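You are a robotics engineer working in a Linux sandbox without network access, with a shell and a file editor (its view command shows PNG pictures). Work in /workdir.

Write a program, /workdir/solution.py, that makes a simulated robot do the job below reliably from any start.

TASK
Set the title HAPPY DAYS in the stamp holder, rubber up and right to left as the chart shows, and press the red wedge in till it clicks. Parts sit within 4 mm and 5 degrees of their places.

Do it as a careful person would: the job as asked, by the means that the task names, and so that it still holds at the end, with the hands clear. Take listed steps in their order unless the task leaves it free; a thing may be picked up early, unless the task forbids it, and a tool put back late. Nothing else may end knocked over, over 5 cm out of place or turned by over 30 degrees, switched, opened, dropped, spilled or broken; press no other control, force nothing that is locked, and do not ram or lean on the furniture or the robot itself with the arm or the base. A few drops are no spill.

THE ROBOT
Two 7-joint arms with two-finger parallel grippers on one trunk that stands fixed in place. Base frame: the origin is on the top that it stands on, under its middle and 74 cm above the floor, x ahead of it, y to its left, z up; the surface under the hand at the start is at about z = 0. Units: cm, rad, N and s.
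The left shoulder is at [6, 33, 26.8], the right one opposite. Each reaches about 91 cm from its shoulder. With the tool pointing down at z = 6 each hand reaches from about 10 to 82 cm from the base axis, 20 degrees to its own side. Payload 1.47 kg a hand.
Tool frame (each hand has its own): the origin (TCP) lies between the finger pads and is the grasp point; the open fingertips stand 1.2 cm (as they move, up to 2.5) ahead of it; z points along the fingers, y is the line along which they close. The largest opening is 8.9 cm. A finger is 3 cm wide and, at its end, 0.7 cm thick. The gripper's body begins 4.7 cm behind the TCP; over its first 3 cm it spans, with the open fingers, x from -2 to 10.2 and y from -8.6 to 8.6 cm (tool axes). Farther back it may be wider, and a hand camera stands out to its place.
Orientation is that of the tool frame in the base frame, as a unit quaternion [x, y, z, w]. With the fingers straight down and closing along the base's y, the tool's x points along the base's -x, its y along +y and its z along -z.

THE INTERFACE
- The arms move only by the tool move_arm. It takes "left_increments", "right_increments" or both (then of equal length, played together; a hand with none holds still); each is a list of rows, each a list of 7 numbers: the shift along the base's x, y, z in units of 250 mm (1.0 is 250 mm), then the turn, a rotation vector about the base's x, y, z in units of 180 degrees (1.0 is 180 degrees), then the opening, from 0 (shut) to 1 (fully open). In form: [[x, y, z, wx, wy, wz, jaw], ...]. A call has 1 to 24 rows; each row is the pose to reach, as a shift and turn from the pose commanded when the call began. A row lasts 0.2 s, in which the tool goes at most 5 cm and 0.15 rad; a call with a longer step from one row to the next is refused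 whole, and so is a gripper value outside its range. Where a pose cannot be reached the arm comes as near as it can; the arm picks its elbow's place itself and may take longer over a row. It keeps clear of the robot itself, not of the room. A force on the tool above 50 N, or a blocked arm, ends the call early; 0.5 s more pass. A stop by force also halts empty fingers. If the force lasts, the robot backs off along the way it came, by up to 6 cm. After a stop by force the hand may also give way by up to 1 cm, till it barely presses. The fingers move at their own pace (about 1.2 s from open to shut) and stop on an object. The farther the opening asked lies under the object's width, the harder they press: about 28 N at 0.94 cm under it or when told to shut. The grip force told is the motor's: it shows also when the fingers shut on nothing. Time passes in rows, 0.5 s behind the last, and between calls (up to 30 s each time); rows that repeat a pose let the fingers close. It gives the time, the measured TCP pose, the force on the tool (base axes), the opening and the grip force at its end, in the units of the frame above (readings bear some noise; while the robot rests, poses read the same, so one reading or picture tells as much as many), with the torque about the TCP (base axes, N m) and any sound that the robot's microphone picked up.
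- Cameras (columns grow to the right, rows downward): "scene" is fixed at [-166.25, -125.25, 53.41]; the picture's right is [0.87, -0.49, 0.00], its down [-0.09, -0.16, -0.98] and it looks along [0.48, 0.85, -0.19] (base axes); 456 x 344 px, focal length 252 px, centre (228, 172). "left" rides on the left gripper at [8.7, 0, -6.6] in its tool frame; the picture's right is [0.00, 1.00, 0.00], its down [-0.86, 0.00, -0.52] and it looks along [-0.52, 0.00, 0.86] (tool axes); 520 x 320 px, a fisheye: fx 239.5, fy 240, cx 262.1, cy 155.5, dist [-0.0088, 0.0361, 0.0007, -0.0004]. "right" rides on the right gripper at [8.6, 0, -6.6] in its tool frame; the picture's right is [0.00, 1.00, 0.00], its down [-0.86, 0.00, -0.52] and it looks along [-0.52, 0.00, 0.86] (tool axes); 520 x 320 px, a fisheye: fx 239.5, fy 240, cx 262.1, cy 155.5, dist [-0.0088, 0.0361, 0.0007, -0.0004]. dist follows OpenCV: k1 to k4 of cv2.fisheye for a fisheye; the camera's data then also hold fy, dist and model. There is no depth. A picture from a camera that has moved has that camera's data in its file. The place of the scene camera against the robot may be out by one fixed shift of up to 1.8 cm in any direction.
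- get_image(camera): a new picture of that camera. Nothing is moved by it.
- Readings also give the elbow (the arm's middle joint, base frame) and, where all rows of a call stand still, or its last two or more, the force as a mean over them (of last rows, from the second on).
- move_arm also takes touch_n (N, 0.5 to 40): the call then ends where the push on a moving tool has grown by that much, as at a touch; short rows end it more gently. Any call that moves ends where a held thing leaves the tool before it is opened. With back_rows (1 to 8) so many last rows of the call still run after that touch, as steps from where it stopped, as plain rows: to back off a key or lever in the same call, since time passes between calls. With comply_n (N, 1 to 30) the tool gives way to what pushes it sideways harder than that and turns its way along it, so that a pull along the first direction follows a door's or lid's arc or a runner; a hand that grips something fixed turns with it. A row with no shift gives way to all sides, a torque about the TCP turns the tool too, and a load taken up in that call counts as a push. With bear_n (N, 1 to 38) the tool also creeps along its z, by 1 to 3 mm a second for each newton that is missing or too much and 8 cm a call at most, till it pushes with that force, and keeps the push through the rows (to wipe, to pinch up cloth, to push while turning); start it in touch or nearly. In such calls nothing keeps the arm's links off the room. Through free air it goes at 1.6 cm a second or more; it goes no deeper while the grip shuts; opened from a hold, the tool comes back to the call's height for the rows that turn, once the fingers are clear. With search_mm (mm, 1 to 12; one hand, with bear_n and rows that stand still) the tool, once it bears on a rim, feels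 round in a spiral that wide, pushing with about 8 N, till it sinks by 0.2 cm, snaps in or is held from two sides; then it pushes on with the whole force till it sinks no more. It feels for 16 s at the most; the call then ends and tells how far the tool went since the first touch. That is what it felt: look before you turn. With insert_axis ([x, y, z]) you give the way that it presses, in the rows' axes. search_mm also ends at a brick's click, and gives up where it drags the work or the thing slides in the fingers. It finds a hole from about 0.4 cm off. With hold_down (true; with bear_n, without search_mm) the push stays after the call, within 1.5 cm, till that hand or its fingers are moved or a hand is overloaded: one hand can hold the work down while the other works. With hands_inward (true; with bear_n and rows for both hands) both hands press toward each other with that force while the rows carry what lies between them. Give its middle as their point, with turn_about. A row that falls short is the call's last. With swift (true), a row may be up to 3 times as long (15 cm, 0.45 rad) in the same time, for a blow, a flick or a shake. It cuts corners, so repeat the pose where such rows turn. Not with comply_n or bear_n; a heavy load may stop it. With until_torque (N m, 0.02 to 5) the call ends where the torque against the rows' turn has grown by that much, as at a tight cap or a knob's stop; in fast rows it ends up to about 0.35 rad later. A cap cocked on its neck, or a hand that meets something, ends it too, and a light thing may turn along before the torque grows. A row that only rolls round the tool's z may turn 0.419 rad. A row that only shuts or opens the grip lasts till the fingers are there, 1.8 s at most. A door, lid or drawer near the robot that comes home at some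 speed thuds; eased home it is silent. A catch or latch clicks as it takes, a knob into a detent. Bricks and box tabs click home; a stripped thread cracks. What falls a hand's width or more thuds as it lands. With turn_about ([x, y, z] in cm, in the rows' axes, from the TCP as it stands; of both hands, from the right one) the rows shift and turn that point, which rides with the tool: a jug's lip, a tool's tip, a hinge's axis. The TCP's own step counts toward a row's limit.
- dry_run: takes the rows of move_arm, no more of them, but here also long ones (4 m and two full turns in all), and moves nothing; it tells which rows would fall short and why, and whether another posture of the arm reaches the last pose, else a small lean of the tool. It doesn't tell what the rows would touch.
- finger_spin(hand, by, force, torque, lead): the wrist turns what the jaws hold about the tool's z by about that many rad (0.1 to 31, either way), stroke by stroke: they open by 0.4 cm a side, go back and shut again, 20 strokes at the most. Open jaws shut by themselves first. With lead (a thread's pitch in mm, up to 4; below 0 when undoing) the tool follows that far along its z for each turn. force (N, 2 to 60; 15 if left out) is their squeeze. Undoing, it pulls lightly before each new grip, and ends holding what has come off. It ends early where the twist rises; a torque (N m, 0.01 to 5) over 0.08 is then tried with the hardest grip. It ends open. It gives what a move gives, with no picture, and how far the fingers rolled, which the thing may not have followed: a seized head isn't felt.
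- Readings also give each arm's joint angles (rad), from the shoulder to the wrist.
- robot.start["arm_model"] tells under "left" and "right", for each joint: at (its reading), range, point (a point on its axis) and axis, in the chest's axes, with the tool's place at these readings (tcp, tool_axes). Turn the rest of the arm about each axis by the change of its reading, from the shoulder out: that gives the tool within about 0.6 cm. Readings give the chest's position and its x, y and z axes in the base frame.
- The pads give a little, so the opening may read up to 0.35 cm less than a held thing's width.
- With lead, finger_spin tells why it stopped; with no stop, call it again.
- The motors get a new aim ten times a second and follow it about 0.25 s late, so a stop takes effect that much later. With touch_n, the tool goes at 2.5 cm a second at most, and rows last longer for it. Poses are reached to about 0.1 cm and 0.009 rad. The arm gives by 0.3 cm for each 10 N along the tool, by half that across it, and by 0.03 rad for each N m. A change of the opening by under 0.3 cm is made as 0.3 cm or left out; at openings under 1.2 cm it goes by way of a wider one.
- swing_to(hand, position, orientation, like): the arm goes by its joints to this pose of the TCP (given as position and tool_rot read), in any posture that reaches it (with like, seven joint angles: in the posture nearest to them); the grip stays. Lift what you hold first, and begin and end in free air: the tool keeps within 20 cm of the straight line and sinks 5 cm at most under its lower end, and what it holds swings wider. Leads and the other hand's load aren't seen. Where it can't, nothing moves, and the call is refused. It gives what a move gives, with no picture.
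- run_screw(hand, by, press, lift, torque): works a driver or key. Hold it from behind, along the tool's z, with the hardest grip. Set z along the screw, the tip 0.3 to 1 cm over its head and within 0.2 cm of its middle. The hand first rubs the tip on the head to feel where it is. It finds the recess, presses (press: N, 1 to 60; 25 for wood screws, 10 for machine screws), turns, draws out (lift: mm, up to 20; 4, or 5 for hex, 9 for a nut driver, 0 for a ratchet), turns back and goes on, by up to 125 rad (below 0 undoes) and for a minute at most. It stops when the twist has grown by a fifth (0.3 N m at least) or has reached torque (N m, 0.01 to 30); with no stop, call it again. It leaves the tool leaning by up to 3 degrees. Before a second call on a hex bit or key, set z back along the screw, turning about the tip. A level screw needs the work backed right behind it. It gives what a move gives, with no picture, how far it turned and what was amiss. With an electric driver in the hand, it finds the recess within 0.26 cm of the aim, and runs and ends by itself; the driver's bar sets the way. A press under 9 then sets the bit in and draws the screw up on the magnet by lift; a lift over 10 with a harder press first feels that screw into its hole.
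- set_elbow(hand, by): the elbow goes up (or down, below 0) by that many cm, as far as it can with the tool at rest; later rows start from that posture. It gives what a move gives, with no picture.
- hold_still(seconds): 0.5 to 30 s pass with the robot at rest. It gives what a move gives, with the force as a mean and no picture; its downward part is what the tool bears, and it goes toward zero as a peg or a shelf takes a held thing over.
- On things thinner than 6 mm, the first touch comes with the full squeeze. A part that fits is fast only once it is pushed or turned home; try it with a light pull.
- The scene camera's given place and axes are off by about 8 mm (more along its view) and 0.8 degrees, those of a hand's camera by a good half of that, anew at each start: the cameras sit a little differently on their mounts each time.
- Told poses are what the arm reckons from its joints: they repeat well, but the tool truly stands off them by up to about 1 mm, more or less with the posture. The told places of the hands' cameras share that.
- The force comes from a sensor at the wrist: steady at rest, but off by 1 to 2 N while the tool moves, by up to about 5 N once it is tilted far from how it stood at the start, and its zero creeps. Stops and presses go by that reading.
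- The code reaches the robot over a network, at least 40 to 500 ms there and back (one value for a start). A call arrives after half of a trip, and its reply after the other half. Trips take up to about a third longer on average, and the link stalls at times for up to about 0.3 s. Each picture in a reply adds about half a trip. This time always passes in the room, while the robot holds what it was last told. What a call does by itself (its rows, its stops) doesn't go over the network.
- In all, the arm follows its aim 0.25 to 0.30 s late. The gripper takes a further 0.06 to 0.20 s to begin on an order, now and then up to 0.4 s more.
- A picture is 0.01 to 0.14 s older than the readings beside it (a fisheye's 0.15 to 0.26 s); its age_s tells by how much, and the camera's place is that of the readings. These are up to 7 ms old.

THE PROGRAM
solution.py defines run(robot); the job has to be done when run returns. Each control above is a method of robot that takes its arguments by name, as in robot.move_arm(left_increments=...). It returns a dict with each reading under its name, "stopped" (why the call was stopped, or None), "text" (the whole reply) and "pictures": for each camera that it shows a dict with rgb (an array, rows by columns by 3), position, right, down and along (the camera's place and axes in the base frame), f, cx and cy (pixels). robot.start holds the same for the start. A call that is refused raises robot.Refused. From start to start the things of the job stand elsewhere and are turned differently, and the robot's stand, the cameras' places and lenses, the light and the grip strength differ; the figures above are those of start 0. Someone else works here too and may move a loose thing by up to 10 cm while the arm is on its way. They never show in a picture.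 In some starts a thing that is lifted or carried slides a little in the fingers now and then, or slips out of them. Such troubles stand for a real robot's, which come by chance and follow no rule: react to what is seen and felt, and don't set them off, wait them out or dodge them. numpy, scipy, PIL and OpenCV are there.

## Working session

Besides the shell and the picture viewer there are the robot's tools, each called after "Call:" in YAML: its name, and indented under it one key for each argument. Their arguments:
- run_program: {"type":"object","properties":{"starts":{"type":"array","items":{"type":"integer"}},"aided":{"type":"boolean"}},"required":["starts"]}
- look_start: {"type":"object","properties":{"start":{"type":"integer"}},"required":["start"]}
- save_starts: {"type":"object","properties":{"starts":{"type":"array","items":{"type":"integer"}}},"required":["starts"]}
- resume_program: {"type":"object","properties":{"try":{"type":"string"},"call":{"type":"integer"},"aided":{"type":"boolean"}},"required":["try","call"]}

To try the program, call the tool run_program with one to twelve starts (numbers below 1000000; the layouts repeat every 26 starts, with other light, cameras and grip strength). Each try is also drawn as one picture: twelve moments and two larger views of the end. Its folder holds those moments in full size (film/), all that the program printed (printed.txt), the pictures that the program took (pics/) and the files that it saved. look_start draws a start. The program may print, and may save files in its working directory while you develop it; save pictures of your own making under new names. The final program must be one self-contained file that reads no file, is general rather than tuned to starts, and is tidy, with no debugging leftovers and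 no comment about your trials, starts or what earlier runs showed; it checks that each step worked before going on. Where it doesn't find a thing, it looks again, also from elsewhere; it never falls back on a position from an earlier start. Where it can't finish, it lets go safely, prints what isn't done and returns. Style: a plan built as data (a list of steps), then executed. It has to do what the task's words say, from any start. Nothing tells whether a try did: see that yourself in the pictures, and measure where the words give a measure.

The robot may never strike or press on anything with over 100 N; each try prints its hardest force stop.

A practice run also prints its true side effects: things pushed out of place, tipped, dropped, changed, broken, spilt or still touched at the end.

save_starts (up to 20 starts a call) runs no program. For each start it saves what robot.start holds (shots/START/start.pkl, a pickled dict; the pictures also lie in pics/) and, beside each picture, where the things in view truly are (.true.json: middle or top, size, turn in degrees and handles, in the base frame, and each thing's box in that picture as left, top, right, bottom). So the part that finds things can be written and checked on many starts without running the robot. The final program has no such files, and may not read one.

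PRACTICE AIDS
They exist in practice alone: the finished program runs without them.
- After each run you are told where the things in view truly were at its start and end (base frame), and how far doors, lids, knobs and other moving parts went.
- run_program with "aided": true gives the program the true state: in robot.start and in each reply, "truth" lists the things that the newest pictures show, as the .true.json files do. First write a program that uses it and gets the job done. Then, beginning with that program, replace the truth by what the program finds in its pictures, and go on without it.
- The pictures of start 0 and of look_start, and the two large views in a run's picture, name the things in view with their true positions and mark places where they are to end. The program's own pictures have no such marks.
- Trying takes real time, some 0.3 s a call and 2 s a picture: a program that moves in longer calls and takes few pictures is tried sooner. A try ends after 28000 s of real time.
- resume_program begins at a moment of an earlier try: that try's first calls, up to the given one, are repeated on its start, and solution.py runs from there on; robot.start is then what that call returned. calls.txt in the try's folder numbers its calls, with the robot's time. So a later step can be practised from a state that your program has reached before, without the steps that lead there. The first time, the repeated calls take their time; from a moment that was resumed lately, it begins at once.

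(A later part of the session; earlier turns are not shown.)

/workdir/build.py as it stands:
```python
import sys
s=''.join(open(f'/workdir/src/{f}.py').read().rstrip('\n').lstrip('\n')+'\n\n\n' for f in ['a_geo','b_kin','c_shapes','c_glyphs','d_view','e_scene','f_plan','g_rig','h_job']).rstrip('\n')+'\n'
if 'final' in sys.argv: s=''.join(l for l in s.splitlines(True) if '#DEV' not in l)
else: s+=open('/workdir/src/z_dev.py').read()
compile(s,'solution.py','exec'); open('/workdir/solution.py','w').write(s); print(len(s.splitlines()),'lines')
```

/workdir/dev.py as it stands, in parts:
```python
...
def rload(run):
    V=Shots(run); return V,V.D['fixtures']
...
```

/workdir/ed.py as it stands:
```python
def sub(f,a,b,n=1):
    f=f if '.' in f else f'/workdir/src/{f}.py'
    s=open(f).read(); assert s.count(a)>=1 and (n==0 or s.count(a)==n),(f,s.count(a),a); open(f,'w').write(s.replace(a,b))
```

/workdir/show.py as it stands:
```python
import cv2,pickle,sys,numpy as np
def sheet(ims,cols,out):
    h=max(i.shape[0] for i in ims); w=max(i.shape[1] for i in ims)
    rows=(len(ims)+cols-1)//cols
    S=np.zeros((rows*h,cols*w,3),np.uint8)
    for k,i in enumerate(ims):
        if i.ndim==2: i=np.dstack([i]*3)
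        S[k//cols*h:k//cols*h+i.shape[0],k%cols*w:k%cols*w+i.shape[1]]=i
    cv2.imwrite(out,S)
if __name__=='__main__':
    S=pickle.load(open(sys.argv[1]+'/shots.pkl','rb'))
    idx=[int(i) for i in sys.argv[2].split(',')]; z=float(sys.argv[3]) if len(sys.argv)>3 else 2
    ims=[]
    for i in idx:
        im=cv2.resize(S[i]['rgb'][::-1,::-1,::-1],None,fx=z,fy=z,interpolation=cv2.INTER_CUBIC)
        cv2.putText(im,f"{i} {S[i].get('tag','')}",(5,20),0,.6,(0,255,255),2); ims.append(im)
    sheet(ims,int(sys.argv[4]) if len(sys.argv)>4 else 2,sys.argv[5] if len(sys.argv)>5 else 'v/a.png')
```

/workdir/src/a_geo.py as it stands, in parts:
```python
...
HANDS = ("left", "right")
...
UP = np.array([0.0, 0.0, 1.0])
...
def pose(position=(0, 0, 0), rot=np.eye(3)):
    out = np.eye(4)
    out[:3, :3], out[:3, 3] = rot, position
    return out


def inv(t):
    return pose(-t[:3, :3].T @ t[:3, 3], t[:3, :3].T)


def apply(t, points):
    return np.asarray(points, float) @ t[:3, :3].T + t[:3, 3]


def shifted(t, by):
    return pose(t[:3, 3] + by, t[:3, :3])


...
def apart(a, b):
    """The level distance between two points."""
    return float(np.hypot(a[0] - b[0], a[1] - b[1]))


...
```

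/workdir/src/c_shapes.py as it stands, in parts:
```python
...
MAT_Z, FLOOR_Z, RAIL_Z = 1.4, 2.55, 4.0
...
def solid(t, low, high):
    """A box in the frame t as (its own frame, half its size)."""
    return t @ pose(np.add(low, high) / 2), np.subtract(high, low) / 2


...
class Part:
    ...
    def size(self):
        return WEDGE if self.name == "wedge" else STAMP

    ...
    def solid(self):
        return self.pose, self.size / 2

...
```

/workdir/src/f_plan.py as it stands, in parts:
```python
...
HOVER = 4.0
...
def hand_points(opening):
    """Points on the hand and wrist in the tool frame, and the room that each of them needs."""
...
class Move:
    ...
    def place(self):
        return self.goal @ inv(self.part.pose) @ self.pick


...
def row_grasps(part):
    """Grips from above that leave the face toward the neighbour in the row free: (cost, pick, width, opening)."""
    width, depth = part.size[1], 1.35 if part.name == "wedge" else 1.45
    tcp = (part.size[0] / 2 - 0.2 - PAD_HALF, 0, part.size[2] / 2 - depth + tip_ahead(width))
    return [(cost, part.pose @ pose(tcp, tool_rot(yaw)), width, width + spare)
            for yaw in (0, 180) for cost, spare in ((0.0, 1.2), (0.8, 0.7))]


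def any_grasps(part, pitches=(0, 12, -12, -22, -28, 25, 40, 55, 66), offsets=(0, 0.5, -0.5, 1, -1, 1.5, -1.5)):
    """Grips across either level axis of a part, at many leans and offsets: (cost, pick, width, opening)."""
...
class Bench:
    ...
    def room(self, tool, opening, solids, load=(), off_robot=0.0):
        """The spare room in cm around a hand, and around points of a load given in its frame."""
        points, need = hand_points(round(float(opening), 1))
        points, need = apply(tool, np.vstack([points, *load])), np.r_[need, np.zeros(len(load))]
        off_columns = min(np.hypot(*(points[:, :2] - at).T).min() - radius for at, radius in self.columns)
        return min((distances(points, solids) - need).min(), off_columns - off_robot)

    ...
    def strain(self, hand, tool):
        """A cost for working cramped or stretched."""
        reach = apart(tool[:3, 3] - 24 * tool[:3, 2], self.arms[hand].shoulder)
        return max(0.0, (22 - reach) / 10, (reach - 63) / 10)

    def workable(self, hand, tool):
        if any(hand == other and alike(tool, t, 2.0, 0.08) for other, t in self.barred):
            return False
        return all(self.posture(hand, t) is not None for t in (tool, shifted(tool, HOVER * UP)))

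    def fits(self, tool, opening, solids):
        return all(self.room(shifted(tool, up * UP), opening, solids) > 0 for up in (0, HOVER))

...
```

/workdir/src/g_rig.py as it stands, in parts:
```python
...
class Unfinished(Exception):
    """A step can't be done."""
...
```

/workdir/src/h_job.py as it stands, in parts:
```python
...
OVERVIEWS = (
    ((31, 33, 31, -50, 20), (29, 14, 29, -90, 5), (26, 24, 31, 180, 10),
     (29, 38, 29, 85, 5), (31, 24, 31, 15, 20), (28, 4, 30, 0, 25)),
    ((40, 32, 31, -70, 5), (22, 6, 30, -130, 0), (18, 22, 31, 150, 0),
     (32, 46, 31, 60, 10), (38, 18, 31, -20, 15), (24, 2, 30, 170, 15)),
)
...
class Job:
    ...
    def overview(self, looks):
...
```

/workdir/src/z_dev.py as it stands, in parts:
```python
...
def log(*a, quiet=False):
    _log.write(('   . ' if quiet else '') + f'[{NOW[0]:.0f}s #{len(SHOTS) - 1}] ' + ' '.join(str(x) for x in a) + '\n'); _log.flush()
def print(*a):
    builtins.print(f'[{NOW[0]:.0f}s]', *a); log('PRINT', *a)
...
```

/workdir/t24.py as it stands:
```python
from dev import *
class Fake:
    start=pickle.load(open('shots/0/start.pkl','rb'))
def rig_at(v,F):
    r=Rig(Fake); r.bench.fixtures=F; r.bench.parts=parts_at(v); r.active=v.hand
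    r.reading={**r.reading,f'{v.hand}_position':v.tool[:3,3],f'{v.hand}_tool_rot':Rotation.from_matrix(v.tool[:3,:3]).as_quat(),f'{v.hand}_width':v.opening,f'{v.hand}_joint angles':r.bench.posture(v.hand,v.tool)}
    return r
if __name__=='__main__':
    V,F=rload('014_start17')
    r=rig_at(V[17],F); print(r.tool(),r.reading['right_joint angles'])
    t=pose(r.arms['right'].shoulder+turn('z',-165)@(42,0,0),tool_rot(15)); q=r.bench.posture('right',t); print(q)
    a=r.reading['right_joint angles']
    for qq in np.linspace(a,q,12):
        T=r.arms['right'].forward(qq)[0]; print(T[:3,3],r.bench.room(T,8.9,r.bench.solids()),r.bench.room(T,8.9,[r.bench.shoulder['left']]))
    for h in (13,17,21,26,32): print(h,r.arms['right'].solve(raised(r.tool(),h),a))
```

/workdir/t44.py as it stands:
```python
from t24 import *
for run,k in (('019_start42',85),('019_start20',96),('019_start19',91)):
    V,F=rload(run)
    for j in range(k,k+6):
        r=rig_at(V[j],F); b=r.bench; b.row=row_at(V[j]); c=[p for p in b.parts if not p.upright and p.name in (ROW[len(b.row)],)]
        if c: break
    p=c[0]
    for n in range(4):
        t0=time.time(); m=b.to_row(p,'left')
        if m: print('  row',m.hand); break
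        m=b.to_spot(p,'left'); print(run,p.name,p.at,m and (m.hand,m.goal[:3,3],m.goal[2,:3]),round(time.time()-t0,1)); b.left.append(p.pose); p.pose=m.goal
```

```bash
cd /workdir && cat > p4.py <<'E'
from ed import sub
sub('f_plan','''    def fits(self, tool, opening, solids):
        return all(self.room(shifted(tool, up * UP), opening, solids) > 0 for up in (0, HOVER))''','''    def fits(self, tool, opening, solids, off_robot=0.0):
        return all(self.room(shifted(tool, up * UP), opening, solids, off_robot=off_robot) > 0 for up in (0, HOVER))''')
sub('f_plan','''            if place[2, 2] < -0.25 and self.room(place, opening, [solid(np.eye(4), (-99, -99, -9), (99, 99, MAT_Z))]) > 0.1:''','''            points, need = hand_points(round(float(opening), 1))
            if place[2, 2] < -0.25 and (apply(place, points)[:, 2] - need).min() > MAT_Z + 0.1:''')
sub('f_plan','''        """Give a move the first of the goals at which its hand has room."""
        solids = self.solids(move.part)
        for move.goal in goals:
            if self.fits(move.place, move.opening, solids) and''','''        """Give a move the first of the goals at which its hand has room, well off the robot if it can be."""
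        solids = self.solids(move.part)
        for off_robot, move.goal in itertools.product((8.0, 0.0), goals):
            if self.fits(move.place, move.opening, solids, off_robot) and''')
sub('f_plan','''        grasps = row_grasps(part) if part.upright else any_grasps(part, (-22,), (0,))
        return any(pick[:3, 2] @ part.pose[:3, 2] < -0.3 and self.room(pick, opening, solids) > 0.1
                   and any(self.strain(hand, pick) == 0 and self.workable(hand, pick) for hand in HANDS)
                   for _, pick, width, opening in grasps if opening > width + 1)''','''        grasps = row_grasps(part) if part.upright else any_grasps(part, (-22,), (0,), (0,))
        return any(pick[:2, 2] @ part.pose[:2, 2] < 0.1 and self.room(pick, opening, solids) > 0.1
                   and any(self.strain(hand, pick) == 0 and self.workable(hand, pick) for hand in HANDS)
                   for _, pick, width, opening in grasps if width < part.size[2] and opening > width + 1)''')
sub('f_plan','''def any_grasps(part, pitches=(0, 12, -12, -22, -28, 25, 40, 55, 66), offsets=(0, 0.5, -0.5, 1, -1, 1.5, -1.5)):
    """Grips across either level axis of a part, at many leans and offsets: (cost, pick, width, opening)."""''','''def any_grasps(part, pitches=(0, 12, -12, -22, -28, 25, 40, 55, 66), offsets=(0, 0.5, -0.5, 1, -1, 1.5, -1.5),
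               shorts=(0, 0.45, 0.8)):
    """Grips across either level axis of a part, at many leans, offsets and depths: (cost, pick, width, opening)."""''')
sub('f_plan','itertools.product(pitches, offsets, (0.0, 0.45, 0.8))','itertools.product(pitches, offsets, shorts)')
sub('h_job','''        move.pick, part.pose = t @ inv(part.pose) @ move.pick, t
        bench.parts.append(part)
''','''        if part.upright or apart(t[:3, 3], part.at) > 0.3:
            move.pick, part.pose = t @ inv(part.pose) @ move.pick, t
        bench.parts.append(part)
''')
sub('h_job','TRIES = 24','TRIES = 50')
sub('h_job','self.overviews = itertools.cycle(OVERVIEWS)','self.overviews = list(8 * OVERVIEWS)')
sub('h_job','''            views += self.overview(next(self.overviews))''','''            if not self.overviews:
                raise Unfinished("a part was not found, or not where it can be gripped")
            views += self.overview(self.overviews.pop(0))''')
E
python3 p4.py; sed -i '/^TRIES/d' exp_drop.py; export OMP_NUM_THREADS=1; python3 t44.py; grep -h 'hover' runs/01[89]*/log.txt runs/020*/log.txt | grep -v ', 0)\]' | grep TRUE | python3 -c "
import sys,re,numpy as np
A=[]
for l in sys.stdin:
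    m=re.search(r'hover \[(.*?)\] (\S+) .*?\[(-?\d.*?)\], (-?\d+), (\d+)',l)
    if m and int(m[5])>20:
        d=np.array(m[1].split(),float); e=np.array(m[3].split(','),float); A.append([np.hypot(*e[:2]),np.hypot(*(e+d)[:2]),np.hypot(*(e+d/2)[:2]),np.hypot(*d[:2]),abs(float(m[2]))])
A=np.array(A); print(len(A),'hover/inspect/mean/shift/turn',A.mean(0).round(2),A.max(0).round(2))"; (python3 t15.py 0 1 2 3 4 5 6 7 8 9 10 11 12 > o1.txt & python3 t15.py 13 14 15 16 17 18 19 20 21 22 23 24 25 > o2.txt; wait); cat o1.txt o2.txt
```

```text
019_start42 Y [ 30.63 -26.94   2.3 ] ('left', array([30.48, 25.11,  3.05]), array([ 0., -0.,  1.])) 0.7
99 hover/inspect/mean/shift/turn [0.11 0.1  0.09 0.11 0.86] [0.3  0.27 0.23 0.36 3.5 ]
0 4s (Hr w1.8 p0>0 r1.03 34,10) r l l r r r r r (Yr w2.4 p-12>-12 r1.40 29,-44) r (Sr w1.8 p-28>-28 r0.58 29,-44) r r
1 0s r r r r r l l r l l l
2 2s r r r r r (*r w1.8 p0>0 r0.54 33,15) r r r (Yl w1.8 p-12>-12 r0.45 31,-27) l l l
3 0s r r r r l l l r l l l
4 4s (Hr w1.8 p0>0 r1.40 35,25) r r r r l (*l w1.8 p0>0 r1.04 35,25) l l l (Yl w2.4 p-12>-12 r0.64 29,-19) (Yl w2.4 p-22>68 r0.19 45,-35) r l l
5 4s r r! r (Pr w1.8 p0>0 r0.41 24,-13) r l l l! (Ar w2.4 p-12>-12 r0.64 31,25) (Ar w2.4 p-22>68 r0.19 41,37) l (Yl w1.8 p0>0 r0.92 28,-19) l l l
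6 2s r l r r r r r r (Yl w2.4 p-12>-12 r0.19 33,-27) (Yl w2.4 p-22>68 r0.19 33,15) l l l
7 5s (Hr w1.8 p0>0 r1.40 34,15) r r r (Pr w2.4 p-0>0 r0.70 24,11) (Pr w2.4 p-22>68 r0.19 38,-33) r r r r l l (Sl w1.8 p-12>-12 r0.41 30,-27) (Sl w1.8 p-22>68 r0.70 30,25) l l
8 4s (Hr w1.8 p0>0 r1.01 34,6) r l r (Pr w1.8 p0>0 r0.62 34,6) r r r r r (Yr w1.8 p-12>-12 r1.40 29,-44) r l l
9 5s (Hr w1.8 p0>0 r1.33 25,-13) r r r r l l l (Al w1.8 p-0>-0 r0.63 25,-15) (Al w1.8 p-22>68 r0.70 33,35) l l l (wedgel w1.2 p0>0 r0.62 35,25) l
10 2s r! l l r r r r r l (Sl w3.3 p-12>-12 r0.12 28,-20) (Sl w2.4 p-22>68 r0.19 40,-36) r (wedgel w1.2 p0>0 r0.68 33,32) l
11 2s (Hr w1.8 p0>0 r1.15 32,23) r r r r l l l (Ar w1.8 p0>0 r0.35 28,21) r l l l
12 1s l l r! r l r r (Ar w1.8 p0>0 r0.31 30,28) r l l l
13 3s r r! r (Pr w2.4 p0>0 r0.81 38,-28) r r r r l (Yl w3.3 p0>-0 r0.12 30,-22) (Yl w2.4 p-22>68 r0.19 33,20) l l l
14 0s r l l r l l l r l l l
15 2s l r r r l l l! (Al w1.8 p0>-0 r0.49 25,-8) (Al w1.8 p-22>68 r0.70 30,42) l l l l
16 3s r r r r r r r r! (Yl w2.4 p-12>-12 r0.64 30,-27) (Yl w2.4 p-22>68 r0.19 30,25) l l (wedgel w1.2 p0>0 r0.48 44,25) l
17 0s r r r r l l l r r l! (wedgel w2.3 p-28>62 r0.18 39,30) l
18 3s r r r r r r r (Ar w1.8 p0>0 r0.92 32,-30) r (Yr w1.8 p-22>-22 r1.15 31,-40) r l l
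19 0s r l l l l l l r r r l
20 1s r r r! r l l l r (Yr w1.8 p0>0 r1.19 32,24) r r l
21 3s r (Ar w1.8 p0>0 r0.38 37,-33) r r (Pr w3.3 p0>0 r0.23 24,11) (Pr w1.8 p-22>68 r0.70 33,-29) r l l l (Ar w2.4 p-22>68 r0.19 31,-25) r r l l
22 3s r r r (Pr w1.8 p0>0 r0.54 33,-23) r l l l l l (Sl w1.8 p12>12 r0.50 23,-15) (Sl w1.8 p-22>68 r0.70 31,37) l (wedgel w1.2 p0>0 r0.45 39,37) l
23 0s r A:none r r l l l A:none l l l
24 1s l l r r r l l (Ar w1.8 p0>0 r0.72 30,28) r l l l
25 1s r r r (Pr w2.4 p0>0 r0.55 31,25) r l l! l l l l rTraceback (most recent call last):
  File "/workdir/t44.py", line 11, in <module>
    m=b.to_spot(p,'left'); print(run,p.name,p.at,m and (m.hand,m.goal[:3,3],m.goal[2,:3]),round(time.time()-t0,1)); b.left.append(p.pose); p.pose=m.goal
                                                                                                                    ^^^^^^
AttributeError: 'Bench' object has no attribute 'left'
```

```bash
cd /workdir && sed -i 's/b\.left/b.vacated/' t44.py && python3 build.py && cat exp_drop.py >> solution.py
```

```text
1906 lines
```

Call:
run_program:
  starts: [42,47,41,49,33,36]
  aided: true

```text
start 42: the program ran to its end; ended at 1275 s after 680 calls; force stops 0; side effects: none; picture: runs/021_start42/film.png
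truly, at the start (base frame, cm): letter h stamp middle [32.5, 14.5, 3.0], turned -86.0 degrees; letter a stamp middle [25.1, -18.7, 3.0], turned 126.0 degrees; letter p stamp middle [21.1, 7.8, 3.0], turned -150.0 degrees; letter p stamp middle [32.5, -28.5, 3.0], turned -83.0 degrees; letter y stamp middle [16.8, -29.0, 0.9], turned 170.0 degrees; star stamp middle [41.4, 14.4, 3.0], turned 87.0 degrees; letter d stamp middle [35.8, -15.4, 3.0], turned -119.0 degrees; letter a stamp middle [17.7, 16.2, 1.6], turned -164.0 degrees; letter y stamp middle [34.5, 24.8, 3.0], turned 142.0 degrees; letter s stamp middle [24.8, -25.9, 3.0], turned -116.0 degrees; red wedge middle [43.2, 22.0, 3.0], turned 67.0 degrees; wedge stand middle [40.0, 19.5, 2.3], turned -90.0 degrees; stamp chart middle [48.5, -7.0, 7.8], turned -90.0 degrees; letter r stamp middle [39.5, -26.0, 3.0], turned -96.0 degrees; stamp holder middle [30.5, -7.0, 2.7], turned -90.0 degrees; letter v stamp middle [25.5, 20.0, 3.0], turned -90.0 degrees
truly, at the end (base frame, cm): letter h stamp middle [30.6, -15.9, 4.2], turned -90.0 degrees; letter a stamp middle [30.6, -14.1, 4.2], turned -90.0 degrees; letter p stamp middle [30.6, -10.5, 4.2], turned -90.0 degrees; letter p stamp middle [30.5, -12.3, 4.2], turned -90.0 degrees; letter y stamp middle [30.5, -8.7, 4.2], turned -90.0 degrees; star stamp middle [30.5, -6.9, 4.2], turned -90.0 degrees; letter d stamp middle [30.5, -5.1, 4.2], turned -90.0 degrees; letter a stamp middle [30.6, -3.3, 4.2], turned -90.0 degrees; letter y stamp middle [30.5, -1.5, 4.2], turned -90.0 degrees; letter s stamp middle [30.6, 0.3, 4.2], turned -90.0 degrees; red wedge middle [30.5, 2.1, 4.2], turned -90.0 degrees; stamp holder middle [30.5, -7.0, 2.7], turned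 -90.0 degrees; green project board middle [37.0, -7.0, 1.2], turned -90.0 degrees; letter r stamp middle [39.5, -26.0, 3.0], turned -96.0 degrees; stamp chart middle [48.5, -7.0, 7.8], turned -90.0 degrees; letter b stamp middle [32.5, 9.0, 3.0], turned -86.0 degrees
[109s] H: it slipped out of the fingers
[368s] H: the fingers did not get down beside it
[508s] A: it slipped out of the fingers
[645s] Y: it slipped out of the fingers
[1052s] wedge: it slipped out of the fingers
[1141s] wedge: it slipped out of the fingers

start 47: the program ran to its end; ended at 1472 s after 731 calls; force stops 0; side effects: none; picture: runs/021_start47/film.png
truly, at the start (base frame, cm): letter h stamp middle [32.5, 14.5, 3.0], turned -86.0 degrees; letter a stamp middle [25.2, -15.1, 3.0], turned 153.0 degrees; letter p stamp middle [16.6, 10.7, 1.2], turned 113.0 degrees; letter p stamp middle [32.5, -28.5, 3.0], turned -83.0 degrees; letter y stamp middle [23.6, -33.2, 3.0], turned -19.0 degrees; star stamp middle [39.5, 12.0, 3.0], turned -86.0 degrees; letter d stamp middle [32.5, -23.0, 3.0], turned -96.0 degrees; letter a stamp middle [16.7, 14.3, 0.9], turned -20.0 degrees; letter y stamp middle [32.5, 20.0, 3.0], turned -83.0 degrees; letter s stamp middle [21.0, -27.6, 3.0], turned 39.0 degrees; red wedge middle [34.3, 28.0, 3.0], turned 18.0 degrees; stamp chart middle [48.5, -7.0, 7.8], turned -90.0 degrees; wedge stand middle [40.0, 19.5, 2.3], turned -90.0 degrees; letter r stamp middle [39.5, -26.0, 3.0], turned -96.0 degrees; letter b stamp middle [32.5, 9.0, 3.0], turned -86.0 degrees; green project board middle [37.0, -7.0, 1.2], turned -90.0 degrees
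truly, at the end (base frame, cm): letter h stamp middle [30.6, -15.9, 4.2], turned -90.0 degrees; letter a stamp middle [30.5, -3.3, 4.2], turned -90.0 degrees; letter p stamp middle [30.6, -10.5, 4.2], turned -90.0 degrees; letter p stamp middle [30.6, -12.3, 4.2], turned -90.0 degrees; letter y stamp middle [30.6, -1.5, 4.2], turned -90.0 degrees; star stamp middle [30.6, -6.9, 4.2], turned -90.0 degrees; letter d stamp middle [30.6, -5.1, 4.2], turned -90.0 degrees; letter a stamp middle [30.6, -14.1, 4.2], turned -90.0 degrees; letter y stamp middle [30.6, -8.7, 4.2], turned -90.0 degrees; letter s stamp middle [30.6, 0.3, 4.2], turned -90.0 degrees; red wedge middle [30.6, 2.1, 4.2], turned 90.0 degrees; stamp holder middle [30.6, -7.0, 2.7], turned -90.0 degrees; green project board middle [37.0, -7.0, 1.2], turned -90.0 degrees; letter r stamp middle [39.5, -26.0, 3.0], turned -96.0 degrees; stamp chart middle [48.5, -7.0, 7.8], turned -90.0 degrees; letter b stamp middle [32.5, 9.0, 3.0], turned -86.0 degrees
[116s] H: it is no longer where it was seen
[232s] A: it slipped out of the fingers
[465s] P: it slipped out of the fingers
[771s] D: it slipped out of the fingers
[1147s] wedge: it slipped out of the fingers
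[1331s] wedge: it slipped out of the fingers

start 41: the program ran to its end; ended at 1311 s after 644 calls; force stops 0; side effects: none; picture: runs/021_start41/film.png
truly, at the start (base frame, cm): letter h stamp middle [32.5, 29.5, 3.0], turned -86.0 degrees; letter a stamp middle [17.1, 2.3, 1.2], turned -61.0 degrees; letter p stamp middle [22.2, 13.7, 3.0], turned -51.0 degrees; letter p stamp middle [35.2, -11.4, 3.0], turned 65.0 degrees; letter y stamp middle [17.4, -15.8, 1.6], turned -86.0 degrees; star stamp middle [41.9, 24.8, 3.0], turned 14.0 degrees; letter d stamp middle [36.4, 0.1, 3.0], turned 66.0 degrees; letter a stamp middle [17.7, 26.8, 1.6], turned 130.0 degrees; letter y stamp middle [32.5, 35.0, 3.0], turned -83.0 degrees; letter s stamp middle [25.5, -13.5, 3.0], turned -93.0 degrees; red wedge middle [40.0, 34.5, 3.4], turned -90.0 degrees; stamp chart middle [48.5, 8.0, 7.8], turned -90.0 degrees; wedge stand middle [40.0, 34.5, 2.3], turned -90.0 degrees; letter v stamp middle [25.5, 35.0, 3.0], turned -90.0 degrees; letter b stamp middle [32.5, 24.0, 3.0], turned -86.0 degrees; letter r stamp middle [39.5, -11.0, 3.0], turned -96.0 degrees
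truly, at the end (base frame, cm): letter h stamp middle [30.6, -0.9, 4.2], turned -90.0 degrees; letter a stamp middle [30.6, 11.7, 4.2], turned -90.0 degrees; letter p stamp middle [30.5, 2.7, 4.2], turned -90.0 degrees; letter p stamp middle [30.5, 4.5, 4.2], turned -90.0 degrees; letter y stamp middle [30.6, 13.5, 4.2], turned -90.0 degrees; star stamp middle [30.5, 8.1, 4.2], turned -90.0 degrees; letter d stamp middle [30.6, 9.9, 4.2], turned -90.0 degrees; letter a stamp middle [30.5, 0.9, 4.2], turned -90.0 degrees; letter y stamp middle [30.5, 6.3, 4.2], turned -90.0 degrees; letter s stamp middle [30.5, 15.3, 4.2], turned -90.0 degrees; red wedge middle [30.5, 17.1, 4.2], turned -91.0 degrees; stamp holder middle [30.6, 8.0, 2.7], turned -90.0 degrees; green project board middle [37.0, 8.0, 1.2], turned -90.0 degrees; letter r stamp middle [39.5, -11.0, 3.0], turned -96.0 degrees; stamp chart middle [48.5, 8.0, 7.8], turned -90.0 degrees; letter b stamp middle [32.5, 24.0, 3.0], turned -86.0 degrees
[232s] P: it slipped out of the fingers
[489s] D: it slipped out of the fingers
[780s] S: it slipped out of the fingers
[931s] wedge: it slipped out of the fingers
[948s] wedge: no clear way for the arm
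[1126s] wedge: it slipped out of the fingers

start 49: the program ran to its end; ended at 1413 s after 745 calls; force stops 0; side effects: none; picture: runs/021_start49/film.png
truly, at the start (base frame, cm): letter h stamp middle [34.4, 24.1, 3.0], turned -82.0 degrees; letter a stamp middle [16.6, -9.4, 0.9], turned 74.0 degrees; letter p stamp middle [25.3, 20.3, 3.0], turned -120.0 degrees; letter p stamp middle [32.5, -18.5, 3.0], turned -83.0 degrees; star stamp middle [38.2, 19.6, 3.0], turned 94.0 degrees; letter d stamp middle [32.5, -13.0, 3.0], turned -96.0 degrees; letter a stamp middle [16.7, 22.4, 0.9], turned -102.0 degrees; letter y stamp middle [35.3, 36.2, 3.0], turned 169.0 degrees; red wedge middle [44.3, 26.5, 3.0], turned -161.0 degrees; stamp chart middle [48.5, 3.0, 7.8], turned -90.0 degrees; letter r stamp middle [39.5, -16.0, 3.0], turned -96.0 degrees; green project board middle [37.0, 3.0, 1.2], turned -90.0 degrees; stamp holder middle [30.5, 3.0, 2.7], turned -90.0 degrees; letter o stamp middle [32.5, -24.0, 3.0], turned -83.0 degrees; red twine middle [26.2, 51.2, 0.5]; letter b stamp middle [32.5, 19.0, 3.0], turned -86.0 degrees
truly, at the end (base frame, cm): letter h stamp middle [30.6, -5.9, 4.2], turned -90.0 degrees; letter a stamp middle [30.5, 6.8, 4.2], turned -90.0 degrees; letter p stamp middle [30.5, -2.3, 4.2], turned -90.0 degrees; letter p stamp middle [30.5, -0.4, 4.2], turned -90.0 degrees; letter y stamp middle [30.5, 1.4, 4.2], turned -90.0 degrees; star stamp middle [30.6, 3.2, 4.2], turned -90.0 degrees; letter d stamp middle [30.5, 5.0, 4.2], turned -90.0 degrees; letter a stamp middle [30.6, -4.1, 4.2], turned -90.0 degrees; letter y stamp middle [30.6, 8.6, 4.2], turned -90.0 degrees; letter s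 stamp middle [30.5, 10.4, 4.2], turned -90.0 degrees; red wedge middle [30.6, 12.1, 4.2], turned 90.0 degrees; stamp holder middle [30.5, 3.0, 2.7], turned -90.0 degrees; green project board middle [37.0, 3.0, 1.2], turned -90.0 degrees; letter r stamp middle [39.5, -16.0, 3.0], turned -96.0 degrees; stamp chart middle [48.5, 3.0, 7.8], turned -90.0 degrees; letter b stamp middle [32.5, 19.0, 3.0], turned -86.0 degrees
[247s] A: it slipped out of the fingers
[435s] Y: it slipped out of the fingers
[509s] *: it slipped out of the fingers
[1193s] wedge: it slipped out of the fingers
[1338s] wedge: it slipped out of the fingers

start 33: the program ran to its end; ended at 1455 s after 769 calls; force stops 0; side effects: none; picture: runs/021_start33/film.png
truly, at the start (base frame, cm): letter h stamp middle [34.1, 13.0, 3.0], turned -6.0 degrees; letter a stamp middle [24.0, -22.0, 3.0], turned 29.0 degrees; letter p stamp middle [15.8, 10.7, 0.9], turned 59.0 degrees; letter p stamp middle [32.5, -28.5, 3.0], turned -83.0 degrees; letter y stamp middle [23.7, -35.7, 3.0], turned 164.0 degrees; star stamp middle [39.9, 10.2, 3.0], turned 15.0 degrees; letter d stamp middle [36.9, -21.0, 3.0], turned 31.0 degrees; letter a stamp middle [20.8, 16.3, 3.0], turned -45.0 degrees; letter y stamp middle [33.7, 24.4, 3.0], turned -43.0 degrees; letter s stamp middle [17.9, -31.9, 1.2], turned 100.0 degrees; red wedge middle [43.7, 25.8, 3.0], turned -50.0 degrees; stamp chart middle [48.5, -7.0, 7.8], turned -90.0 degrees; letter r stamp middle [39.5, -26.0, 3.0], turned -96.0 degrees; wedge stand middle [40.0, 19.5, 2.3], turned -90.0 degrees; green project board middle [37.0, -7.0, 1.2], turned -90.0 degrees; stamp holder middle [30.5, -7.0, 2.7], turned -90.0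 degrees
truly, at the end (base frame, cm): letter h stamp middle [30.5, -15.9, 4.2], turned -90.0 degrees; letter a stamp middle [30.6, -14.1, 4.2], turned -90.0 degrees; letter p stamp middle [30.6, -10.5, 4.2], turned -90.0 degrees; letter p stamp middle [30.6, -12.3, 4.2], turned -90.0 degrees; letter y stamp middle [30.6, -1.5, 4.2], turned -90.0 degrees; star stamp middle [30.5, -6.9, 4.2], turned -90.0 degrees; letter d stamp middle [30.6, -5.1, 4.2], turned -90.0 degrees; letter a stamp middle [30.6, -3.3, 4.2], turned -90.0 degrees; letter y stamp middle [30.5, -8.7, 4.2], turned -90.0 degrees; letter s stamp middle [30.6, 0.3, 4.2], turned -90.0 degrees; red wedge middle [30.6, 1.8, 4.2], turned 90.0 degrees; letter b stamp middle [32.5, 9.0, 3.0], turned -86.0 degrees; stamp holder middle [30.6, -7.0, 2.7], turned -90.0 degrees; green project board middle [37.0, -7.0, 1.2], turned -90.0 degrees; letter v stamp middle [25.5, 20.0, 3.0], turned -90.0 degrees; stamp chart middle [48.5, -7.0, 7.8], turned -90.0 degrees
[239s] P: it slipped out of the fingers
[454s] *: it slipped out of the fingers
[609s] D: it slipped out of the fingers
[980s] S: it slipped out of the fingers
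[1016s] S: it slipped out of the fingers
[1149s] wedge: it slipped out of the fingers
[1275s] wedge: it slipped out of the fingers
[1451s] Stopped: the wedge was not heard to click. Not done: press the wedge in till it clicks; check the locked row

start 36: the program ran to its end; ended at 1213 s after 686 calls; force stops 0; side effects: none; picture: runs/021_start36/film.png
truly, at the start (base frame, cm): letter h stamp middle [27.5, 19.5, 3.0], turned -86.0 degrees; letter a stamp middle [12.7, -13.8, 1.6], turned -140.0 degrees; letter p stamp middle [17.3, 13.5, 3.0], turned 149.0 degrees; letter p stamp middle [27.5, -23.5, 3.0], turned -83.0 degrees; letter y stamp middle [20.6, -35.0, 3.0], turned 110.0 degrees; star stamp middle [38.7, 17.6, 3.0], turned -14.0 degrees; letter d stamp middle [28.4, -19.6, 3.0], turned 71.0 degrees; letter a stamp middle [23.3, 19.1, 3.0], turned 12.0 degrees; letter y stamp middle [27.6, 27.7, 3.0], turned 158.0 degrees; letter s stamp middle [11.5, -22.2, 0.9], turned 60.0 degrees; red wedge middle [34.0, 28.4, 3.0], turned 38.0 degrees; stamp chart middle [43.5, -2.0, 7.8], turned -90.0 degrees; wedge stand middle [35.0, 24.5, 2.3], turned -90.0 degrees; letter r stamp middle [34.5, -21.0, 3.0], turned -96.0 degrees; letter b stamp middle [27.5, 14.0, 3.0], turned -86.0 degrees; green project board middle [32.0, -2.0, 1.2], turned -90.0 degrees
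truly, at the end (base frame, cm): letter h stamp middle [25.5, -10.9, 4.2], turned -90.0 degrees; letter a stamp middle [25.5, -9.1, 4.2], turned -90.0 degrees; letter p stamp middle [25.5, -5.5, 4.2], turned -90.0 degrees; letter p stamp middle [25.5, -7.3, 4.2], turned -90.0 degrees; letter y stamp middle [25.5, 3.5, 4.2], turned -90.0 degrees; star stamp middle [25.5, -1.9, 4.2], turned -90.0 degrees; letter d stamp middle [25.5, -0.1, 4.2], turned -90.0 degrees; letter a stamp middle [25.5, 1.7, 4.2], turned -90.0 degrees; letter y stamp middle [25.5, -3.7, 4.2], turned -90.0 degrees; letter s stamp middle [25.5, 5.3, 4.2], turned -90.0 degrees; red wedge middle [25.5, 7.1, 4.2], turned 90.0 degrees; stamp holder middle [25.5, -2.0, 2.7], turned -90.0 degrees; green project board middle [32.0, -2.0, 1.2], turned -90.0 degrees; letter r stamp middle [34.5, -21.0, 3.0], turned -96.0 degrees; stamp chart middle [43.5, -2.0, 7.8], turned -90.0 degrees; letter b stamp middle [27.5, 14.0, 3.0], turned -86.0 degrees
[112s] H: it slipped out of the fingers
[237s] A: it slipped out of the fingers
[334s] P: it slipped out of the fingers
[724s] A: it slipped out of the fingers
[1025s] wedge: it slipped out of the fingers
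[1060s] wedge: it slipped out of the fingers
```

```bash
cd /workdir && cat > lg.sh <<'E'
#!/bin/bash
# lg.sh RUN from to [width] [all]
( [ -n "$5" ] && cat runs/$1/log.txt || grep -v '^   \.' runs/$1/log.txt ) | sed 's/np.float64//g; s/^   \. //; s/ q \[[^]]*\]//; s/stopped in row \([0-9]*\) ([a-z]* hand): the force on the tool changed by as much as was asked; the commanded pose now[^[]*/TOUCH\1 /' | awk -v a=$2 -v b=$3 '{t=substr($1,2)+0; if(t>=a&&t<=b)print}' | cut -c1-${4:-170}; echo
E
chmod +x lg.sh; ./lg.sh 021_start33 1275 1345; ./lg.sh 021_start33 1335 1400 190 all; grep -h 'snap\|click' runs/021_start33/log.txt | cut -c1-100
```

```text
[1275s #157] DROP 10 wedge [31.4 -4.5 12.5] [('red wedge', [0.8, 2.1, 7.4], -150.0, 0)]
[1275s #157] PRINT wedge: it slipped out of the fingers
[1286s #160] noted [('wedge', [31.22, -4.84, 7.38], 28, 1.0, 1, 1), ('B', [32.49, 9.14, 3.05], -86, 1.0, 1, 1)]  [1.15, 1.0, 1.15, 1.0, 1.15, 1.0, 1.15, 1.0]
[1286s #160] PICK wedge left [31.22 -4.84  7.38] w 2.3 open 3.5 pitch 0 goal [30.5  2.   4.1]
[1297s #161] hover [-0.06  0.12  0.  ] 0.2 [('TRUE', 'red wedge', [0.14, -0.19, 0.02], -179, 0)]
[1309s #162] held [-0.    0.    0.21] 0.9 1.27 [('TRUE', 'red wedge', [0.05, -0.15, 0.13], -180, 1)]
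[1318s #162] lowered 0.27 push -0.1 1.0 at 30.56
[1322s #163] after [0.26 0.14 0.  ] [('TRUE', 'red wedge', [0.11, -0.24, 0.2], 180, 0)]
[1322s #163] STEP press the wedge in till it clicks

[1337s #163] glide l [30.54, 2.27, 8.21] F [-0.5, 0.1, 2.8] w 0.0 TOUCH10 
[1338s #163] glide l [30.55, 2.29, 8.52] F [0.6, -0.1, 0.7] w 0.0  
[1342s #163] glide l [30.46, 2.25, 8.09] F [0.0, -0.2, 1.2] w 0.0 TOUCH19 
[1343s #163] glide l [30.47, 2.27, 8.5] F [0.5, -0.1, 0.7] w 0.0  
[1348s #163] glide l [30.48, 2.24, 8.1] F [0.2, 0.1, 1.8] w 0.0 TOUCH20 
[1349s #163] glide l [30.47, 2.3, 8.45] F [0.4, -0.2, 0.7] w 0.0  
[1351s #163] glide l [30.5, 2.32, 12.46] F [0.6, 0.0, 0.7] w 0.0  
[1355s #163] travel l [30.44, 2.28, 12.11] F [0.5, -0.2, 0.6] w 0.0  
[1356s #163] set_jaws l [30.44, 2.27, 12.12] F [0.5, -0.1, 0.8] w 0.0  
[1360s #163] glide l [30.52, 2.26, 8.09] F [0.5, -0.2, 1.4] w 0.0 TOUCH19 
[1363s #163] glide l [30.52, 2.24, 8.09] F [0.1, 0.3, 1.8] w 0.0 TOUCH10 
[1364s #163] glide l [30.62, 2.34, 8.44] F [0.7, -0.1, 0.9] w 0.0  
[1368s #163] glide l [30.54, 2.2, 8.09] F [0.8, 0.0, 1.4] w 0.0 TOUCH18 
[1370s #163] glide l [30.5, 2.24, 8.43] F [0.5, -0.2, 0.9] w 0.0  
[1374s #163] glide l [30.52, 2.28, 8.07] F [-0.2, 0.1, 2.3] w 0.0 TOUCH20 
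[1375s #163] glide l [30.51, 2.3, 8.44] F [0.5, -0.4, 0.8] w 0.0  
[1377s #163] glide l [30.49, 2.3, 12.47] F [0.5, -0.3, 0.8] w 0.0  
[1380s #163] travel l [49.26, 46.24, 17.29] F [0.5, 0.0, 1.0] w 0.0  
[1383s #163] travel l [9.44, 82.9, 22.09] F [0.5, -0.2, 0.8] w 0.0  
[1386s #163] travel l [-42.84, 55.94, 26.82] F [0.3, -0.4, 0.9] w 0.0  
[1388s #163] travel r [-25.77, -47.84, 26.8] F [-0.5, -1.5, 0.2] w 3.8  
[1390s #163] travel r [-1.62, -67.25, 25.32] F [-0.5, -1.4, 0.3] w 3.8  
[1392s #163] travel r [28.59, -59.87, 23.81] F [-0.4, -1.8, -0.4] w 3.8  
[1394s #163] travel r [41.01, -31.4, 22.45] F [-0.5, -1.9, 0.1] w 3.8  
[1397s #163] travel r [26.09, -4.38, 21.0] F [-0.3, -1.6, 0.4] w 3.8  
[1398s #163] travel r [30.52, 2.3, 12.09] F [-0.4, -1.5, 0.5] w 3.8  
[1400s #163] set_jaws r [30.51, 2.29, 12.09] F [-0.4, -1.4, 0.2] w 0.0  

[1322s #163] STEP press the wedge in till it clicks
[1451s #163] PRINT Stopped: the wedge was not heard to click. Not done: press the wedge in till it c
```

```bash
cd /workdir && ./lg.sh 021_start33 1309 1336 150 all; cat > t46.py <<'E'
from dev import *
V,F=rload('021_start33')
for k in (162,163):
    print([(t['name'],t['centre'],t['yaw'],t['tilt']) for t in V[k].truth if t['name'] in('red wedge','letter s stamp','stamp holder')])
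print(F['holder'][:3,3])
E
python3 t46.py; for d in runs/018* runs/02[01]*; do echo ${d:5} $(grep -v '^   \.' $d/log.txt | grep -B4 'STEP press' | grep 'held\|lowered\|after' | sed "s/^[^]]*\] //; s/('TRUE', 'red wedge', //; s/ push.*//; s/  */ /g") $(grep 'snap\|click' $d/log.txt | grep '^   \.' | sed 's/^[^]]*\] //; s/ w .*//' ); done | cut -c1-230
```

```text
[1309s #161] travel l [30.45, 3.15, 11.66] F [0.4, 0.1, 0.6] w 2.29  
[1309s #162] held [-0.    0.    0.21] 0.9 1.27 [('TRUE', 'red wedge', [0.05, -0.15, 0.13], -180, 1)]
[1310s #162] glide l [30.47, 3.12, 11.67] F [0.4, -0.1, 0.7] w 2.29  
[1312s #162] force l [30.46, 3.13, 11.66] F [0.4, 0.0, 0.5] w 2.29  
[1316s #162] glide l [30.56, 3.15, 6.84] F [0.3, 0.4, 1.6] w 2.29 TOUCH22 
[1318s #162] force l [30.56, 3.14, 6.84] F [0.3, 0.3, 1.5] w 2.29  
[1318s #162] lowered 0.27 push -0.1 1.0 at 30.56
[1319s #162] glide l [30.56, 3.14, 6.93] F [0.3, 0.2, 0.6] w 2.29  
[1320s #162] set_jaws l [30.57, 3.14, 6.93] F [0.4, 0.1, 0.7] w 3.67  
[1322s #162] glide l [30.52, 3.15, 11.44] F [0.6, 0.0, 0.7] w 3.67  
[1322s #163] confirm wedge 0.61
[1322s #163] after [0.26 0.14 0.  ] [('TRUE', 'red wedge', [0.11, -0.24, 0.2], 180, 0)]
[1322s #163] STEP press the wedge in till it clicks
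[1328s #163] travel l [30.46, 2.27, 12.08] F [0.6, -0.1, 0.7] w 3.67  
[1330s #163] set_jaws l [30.47, 2.27, 12.08] F [0.4, 0.0, 0.7] w 0.0  
[1334s #163] glide l [30.49, 2.28, 8.22] F [0.5, 0.1, 1.6] w 0.0 TOUCH18 

[('letter s stamp', [30.5, 0.3, 4.2], -90.0, 0), ('red wedge', [30.5, 1.9, 9.1], 90.0, 1), ('stamp holder', [30.5, -7.0, 2.7], -90.0, 0)]
[('letter s stamp', [30.5, 0.3, 4.2], -90.0, 0), ('red wedge', [30.6, 1.8, 4.3], 90.0, 0), ('stamp holder', [30.5, -7.0, 2.7], -90.0, 0)]
[30.5  -6.96  1.4 ]
018_start11 held [-0. 0. 0.15] 0.8 1.26 [[0.03, -0.06, 0.06], 1, 1)] lowered 0.13 after [0.07 0.07 0. ] [[0.01, -0.08, 0.2], 0, 0)] glide l [30.47, 12.32, 8.15] F [0.2, -0.1, -0.4]
018_start12 held [-0. -0. 0.04] 1.5 1.38 [[-0.01, 0.0, -0.05], -180, 0)] lowered 0.18 after [-0.01 -0.01 0. ] [[-0.09, 0.12, 0.2], 180, 0)] glide l [30.54, 17.17, 8.19] F [-0.4, -0.1, 0.3]
018_start14 held [ 0. -0. -0.32] 3.6 1.39 [[0.05, 0.02, -0.37], 0, 0)] lowered 0.27 after [ 0.08 -0.1 0. ] [[-0.06, 0.0, 0.2], 0, 0)] glide l [30.59, 2.15, 8.24] F [-0.1, -0.2, -0.3]
018_start27 held [-0. 0. 0.14] 0.3 1.39 [[-0.03, -0.02, 0.04], 179, 0)] lowered 0.14 after [0.15 0.06 0. ] [[0.09, -0.02, 0.2], 179, 0)] glide l [30.52, 12.23, 8.22] F [-0.2, 0.0, 0.2]
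018_start28 held [-0. 0. 0.02] 1.1 1.38 [[-0.05, -0.04, -0.11], 0, 1)] lowered 0.26 after [0.13 0.01 0. ] [[0.01, -0.03, 0.2], 0, 0)] glide l [30.51, 2.23, 8.15] F [-0.2, 2.3, 1.3]
018_start3 held [ 0. 0. -0.05] 2.8 1.33 [[0.03, 0.04, -0.03], -180, 0)] lowered 0.15 after [0.06 0.16 0. ] [[-0.0, -0.01, 0.2], 180, 0)] glide l [30.49, 12.22, 8.16] F [0.0, 0.1, 0.7]
018_start31 held [-0. 0. 0.12] 2.7 1.22 [[0.03, -0.1, -0.05], 1, 0)] lowered 1.28 lowered 0.21 after [0.02 0.1 0. ] [[0.18, 0.11, 0.2], 0, 0)] glide l [30.44, 12.21, 8.23] F [-0.1, 0.2, -0.1]
018_start32 held [0. 0. 0.05] 3.6 1.14 [[0.03, 0.12, -0.02], -179, 1)] lowered 0.55 after [ 0.08 -0.14 0. ] [[0.02, 0.15, 0.2], 180, 0)] glide l [30.5, 2.14, 8.25] F [-0.9, -0.4, 0.2]
018_start8 held [-0. 0. -0.03] 2.0 1.35 [[-0.06, 0.09, -0.02], 0, 1)] lowered 0.2 after [0. 0.02 0. ] [[-0.1, 0.07, 0.2], 1, 0)] glide l [30.65, -2.78, 8.25] F [-0.1, -0.5, 0.0]
020_start19 held [-0. -0. 0.02] 3.0 0.78 [[-0.07, -0.04, 0.06], 180, 1)] lowered 0.19 after [-0.12 0.1 0. ] [[-0.06, 0.03, 0.2], 180, 0)] glide l [30.64, 7.12, 8.19] F [-0.2, -0.6, 1.1]
020_start20 held [0. 0. 0.02] 0.7 1.4 [[0.02, 0.04, -0.01], 0, 1)] lowered 0.22 after [-0.05 0.01 0. ] [[-0.02, 0.14, 0.2], 0, 0)] glide r [30.48, 7.3, 8.14] F [-1.2, -0.4, 1.3]
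020_start24 held [-0. 0. -0.18] 2.8 1.44 [[0.02, -0.04, -0.2], -180, 1)] lowered 0.44 after [-0.01 0.04 0. ] [[-0.05, 0.13, 0.2], -180, 0)] glide l [30.57, 17.13, 8.23] F [0.1, -0.8, 0.2]
020_start41
020_start42
020_start47
020_start48 held [ 0. -0. -0.08] 1.3 1.32 [[0.06, -0.03, -0.02], 0, 1)] lowered 0.25 after [0.05 0.1 0. ] [[0.09, -0.04, 0.2], -1, 0)] glide l [25.54, 12.17, 8.25] F [-0.1, 0.3, 0.1]
020_start51
021_start33 held [-0. 0. 0.21] 0.9 1.27 [[0.05, -0.15, 0.13], -180, 1)] lowered 0.27 after [0.26 0.14 0. ] [[0.11, -0.24, 0.2], 180, 0)]
021_start36 held [-0. 0. 0.12] 2.1 1.31 [[-0.03, 0.03, -0.04], -180, 0)] lowered 0.19 after [ 0.14 -0.07 0. ] [[0.0, 0.08, 0.2], 180, 0)] glide l [25.53, 7.11, 8.19] F [0.0, -0.3, -0.3]
021_start41 held [-0. 0. 0.05] 2.1 1.33 [[0.01, -0.04, 0.01], 0, 1)] lowered 0.13 after [0.06 0.08 0. ] [[0.07, -0.03, 0.2], 0, 0)] glide l [30.55, 17.25, 8.07] F [-1.2, 0.9, 2.0]
021_start42 held [-0. -0. 0.1] 2.0 1.25 [[0.01, 0.01, 0.11], 0, 1)] lowered 0.12 after [0.11 0.06 0. ] [[0.12, 0.04, 0.2], 0, 0)] glide l [30.49, 2.2, 8.21] F [-0.6, 0.0, 0.3]
021_start47 held [-0. 0. 0.03] 2.3 1.4 [[0.06, 0.05, -0.01], 179, 1)] lowered 0.2 after [0.1 0.04 0. ] [[-0.03, -0.05, 0.2], 180, 0)] glide l [30.6, 2.16, 8.14] F [-0.5, 0.1, -0.6]
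021_start49 held [0. 0. 0.03] 1.1 1.28 [[-0.06, 0.04, 0.02], 180, 0)] lowered 0.2 after [0.05 0.06 0. ] [[0.06, 0.05, 0.2], -180, 0)] glide r [30.57, 12.22, 8.13] F [-0.2, 0.2, 1.1]
```

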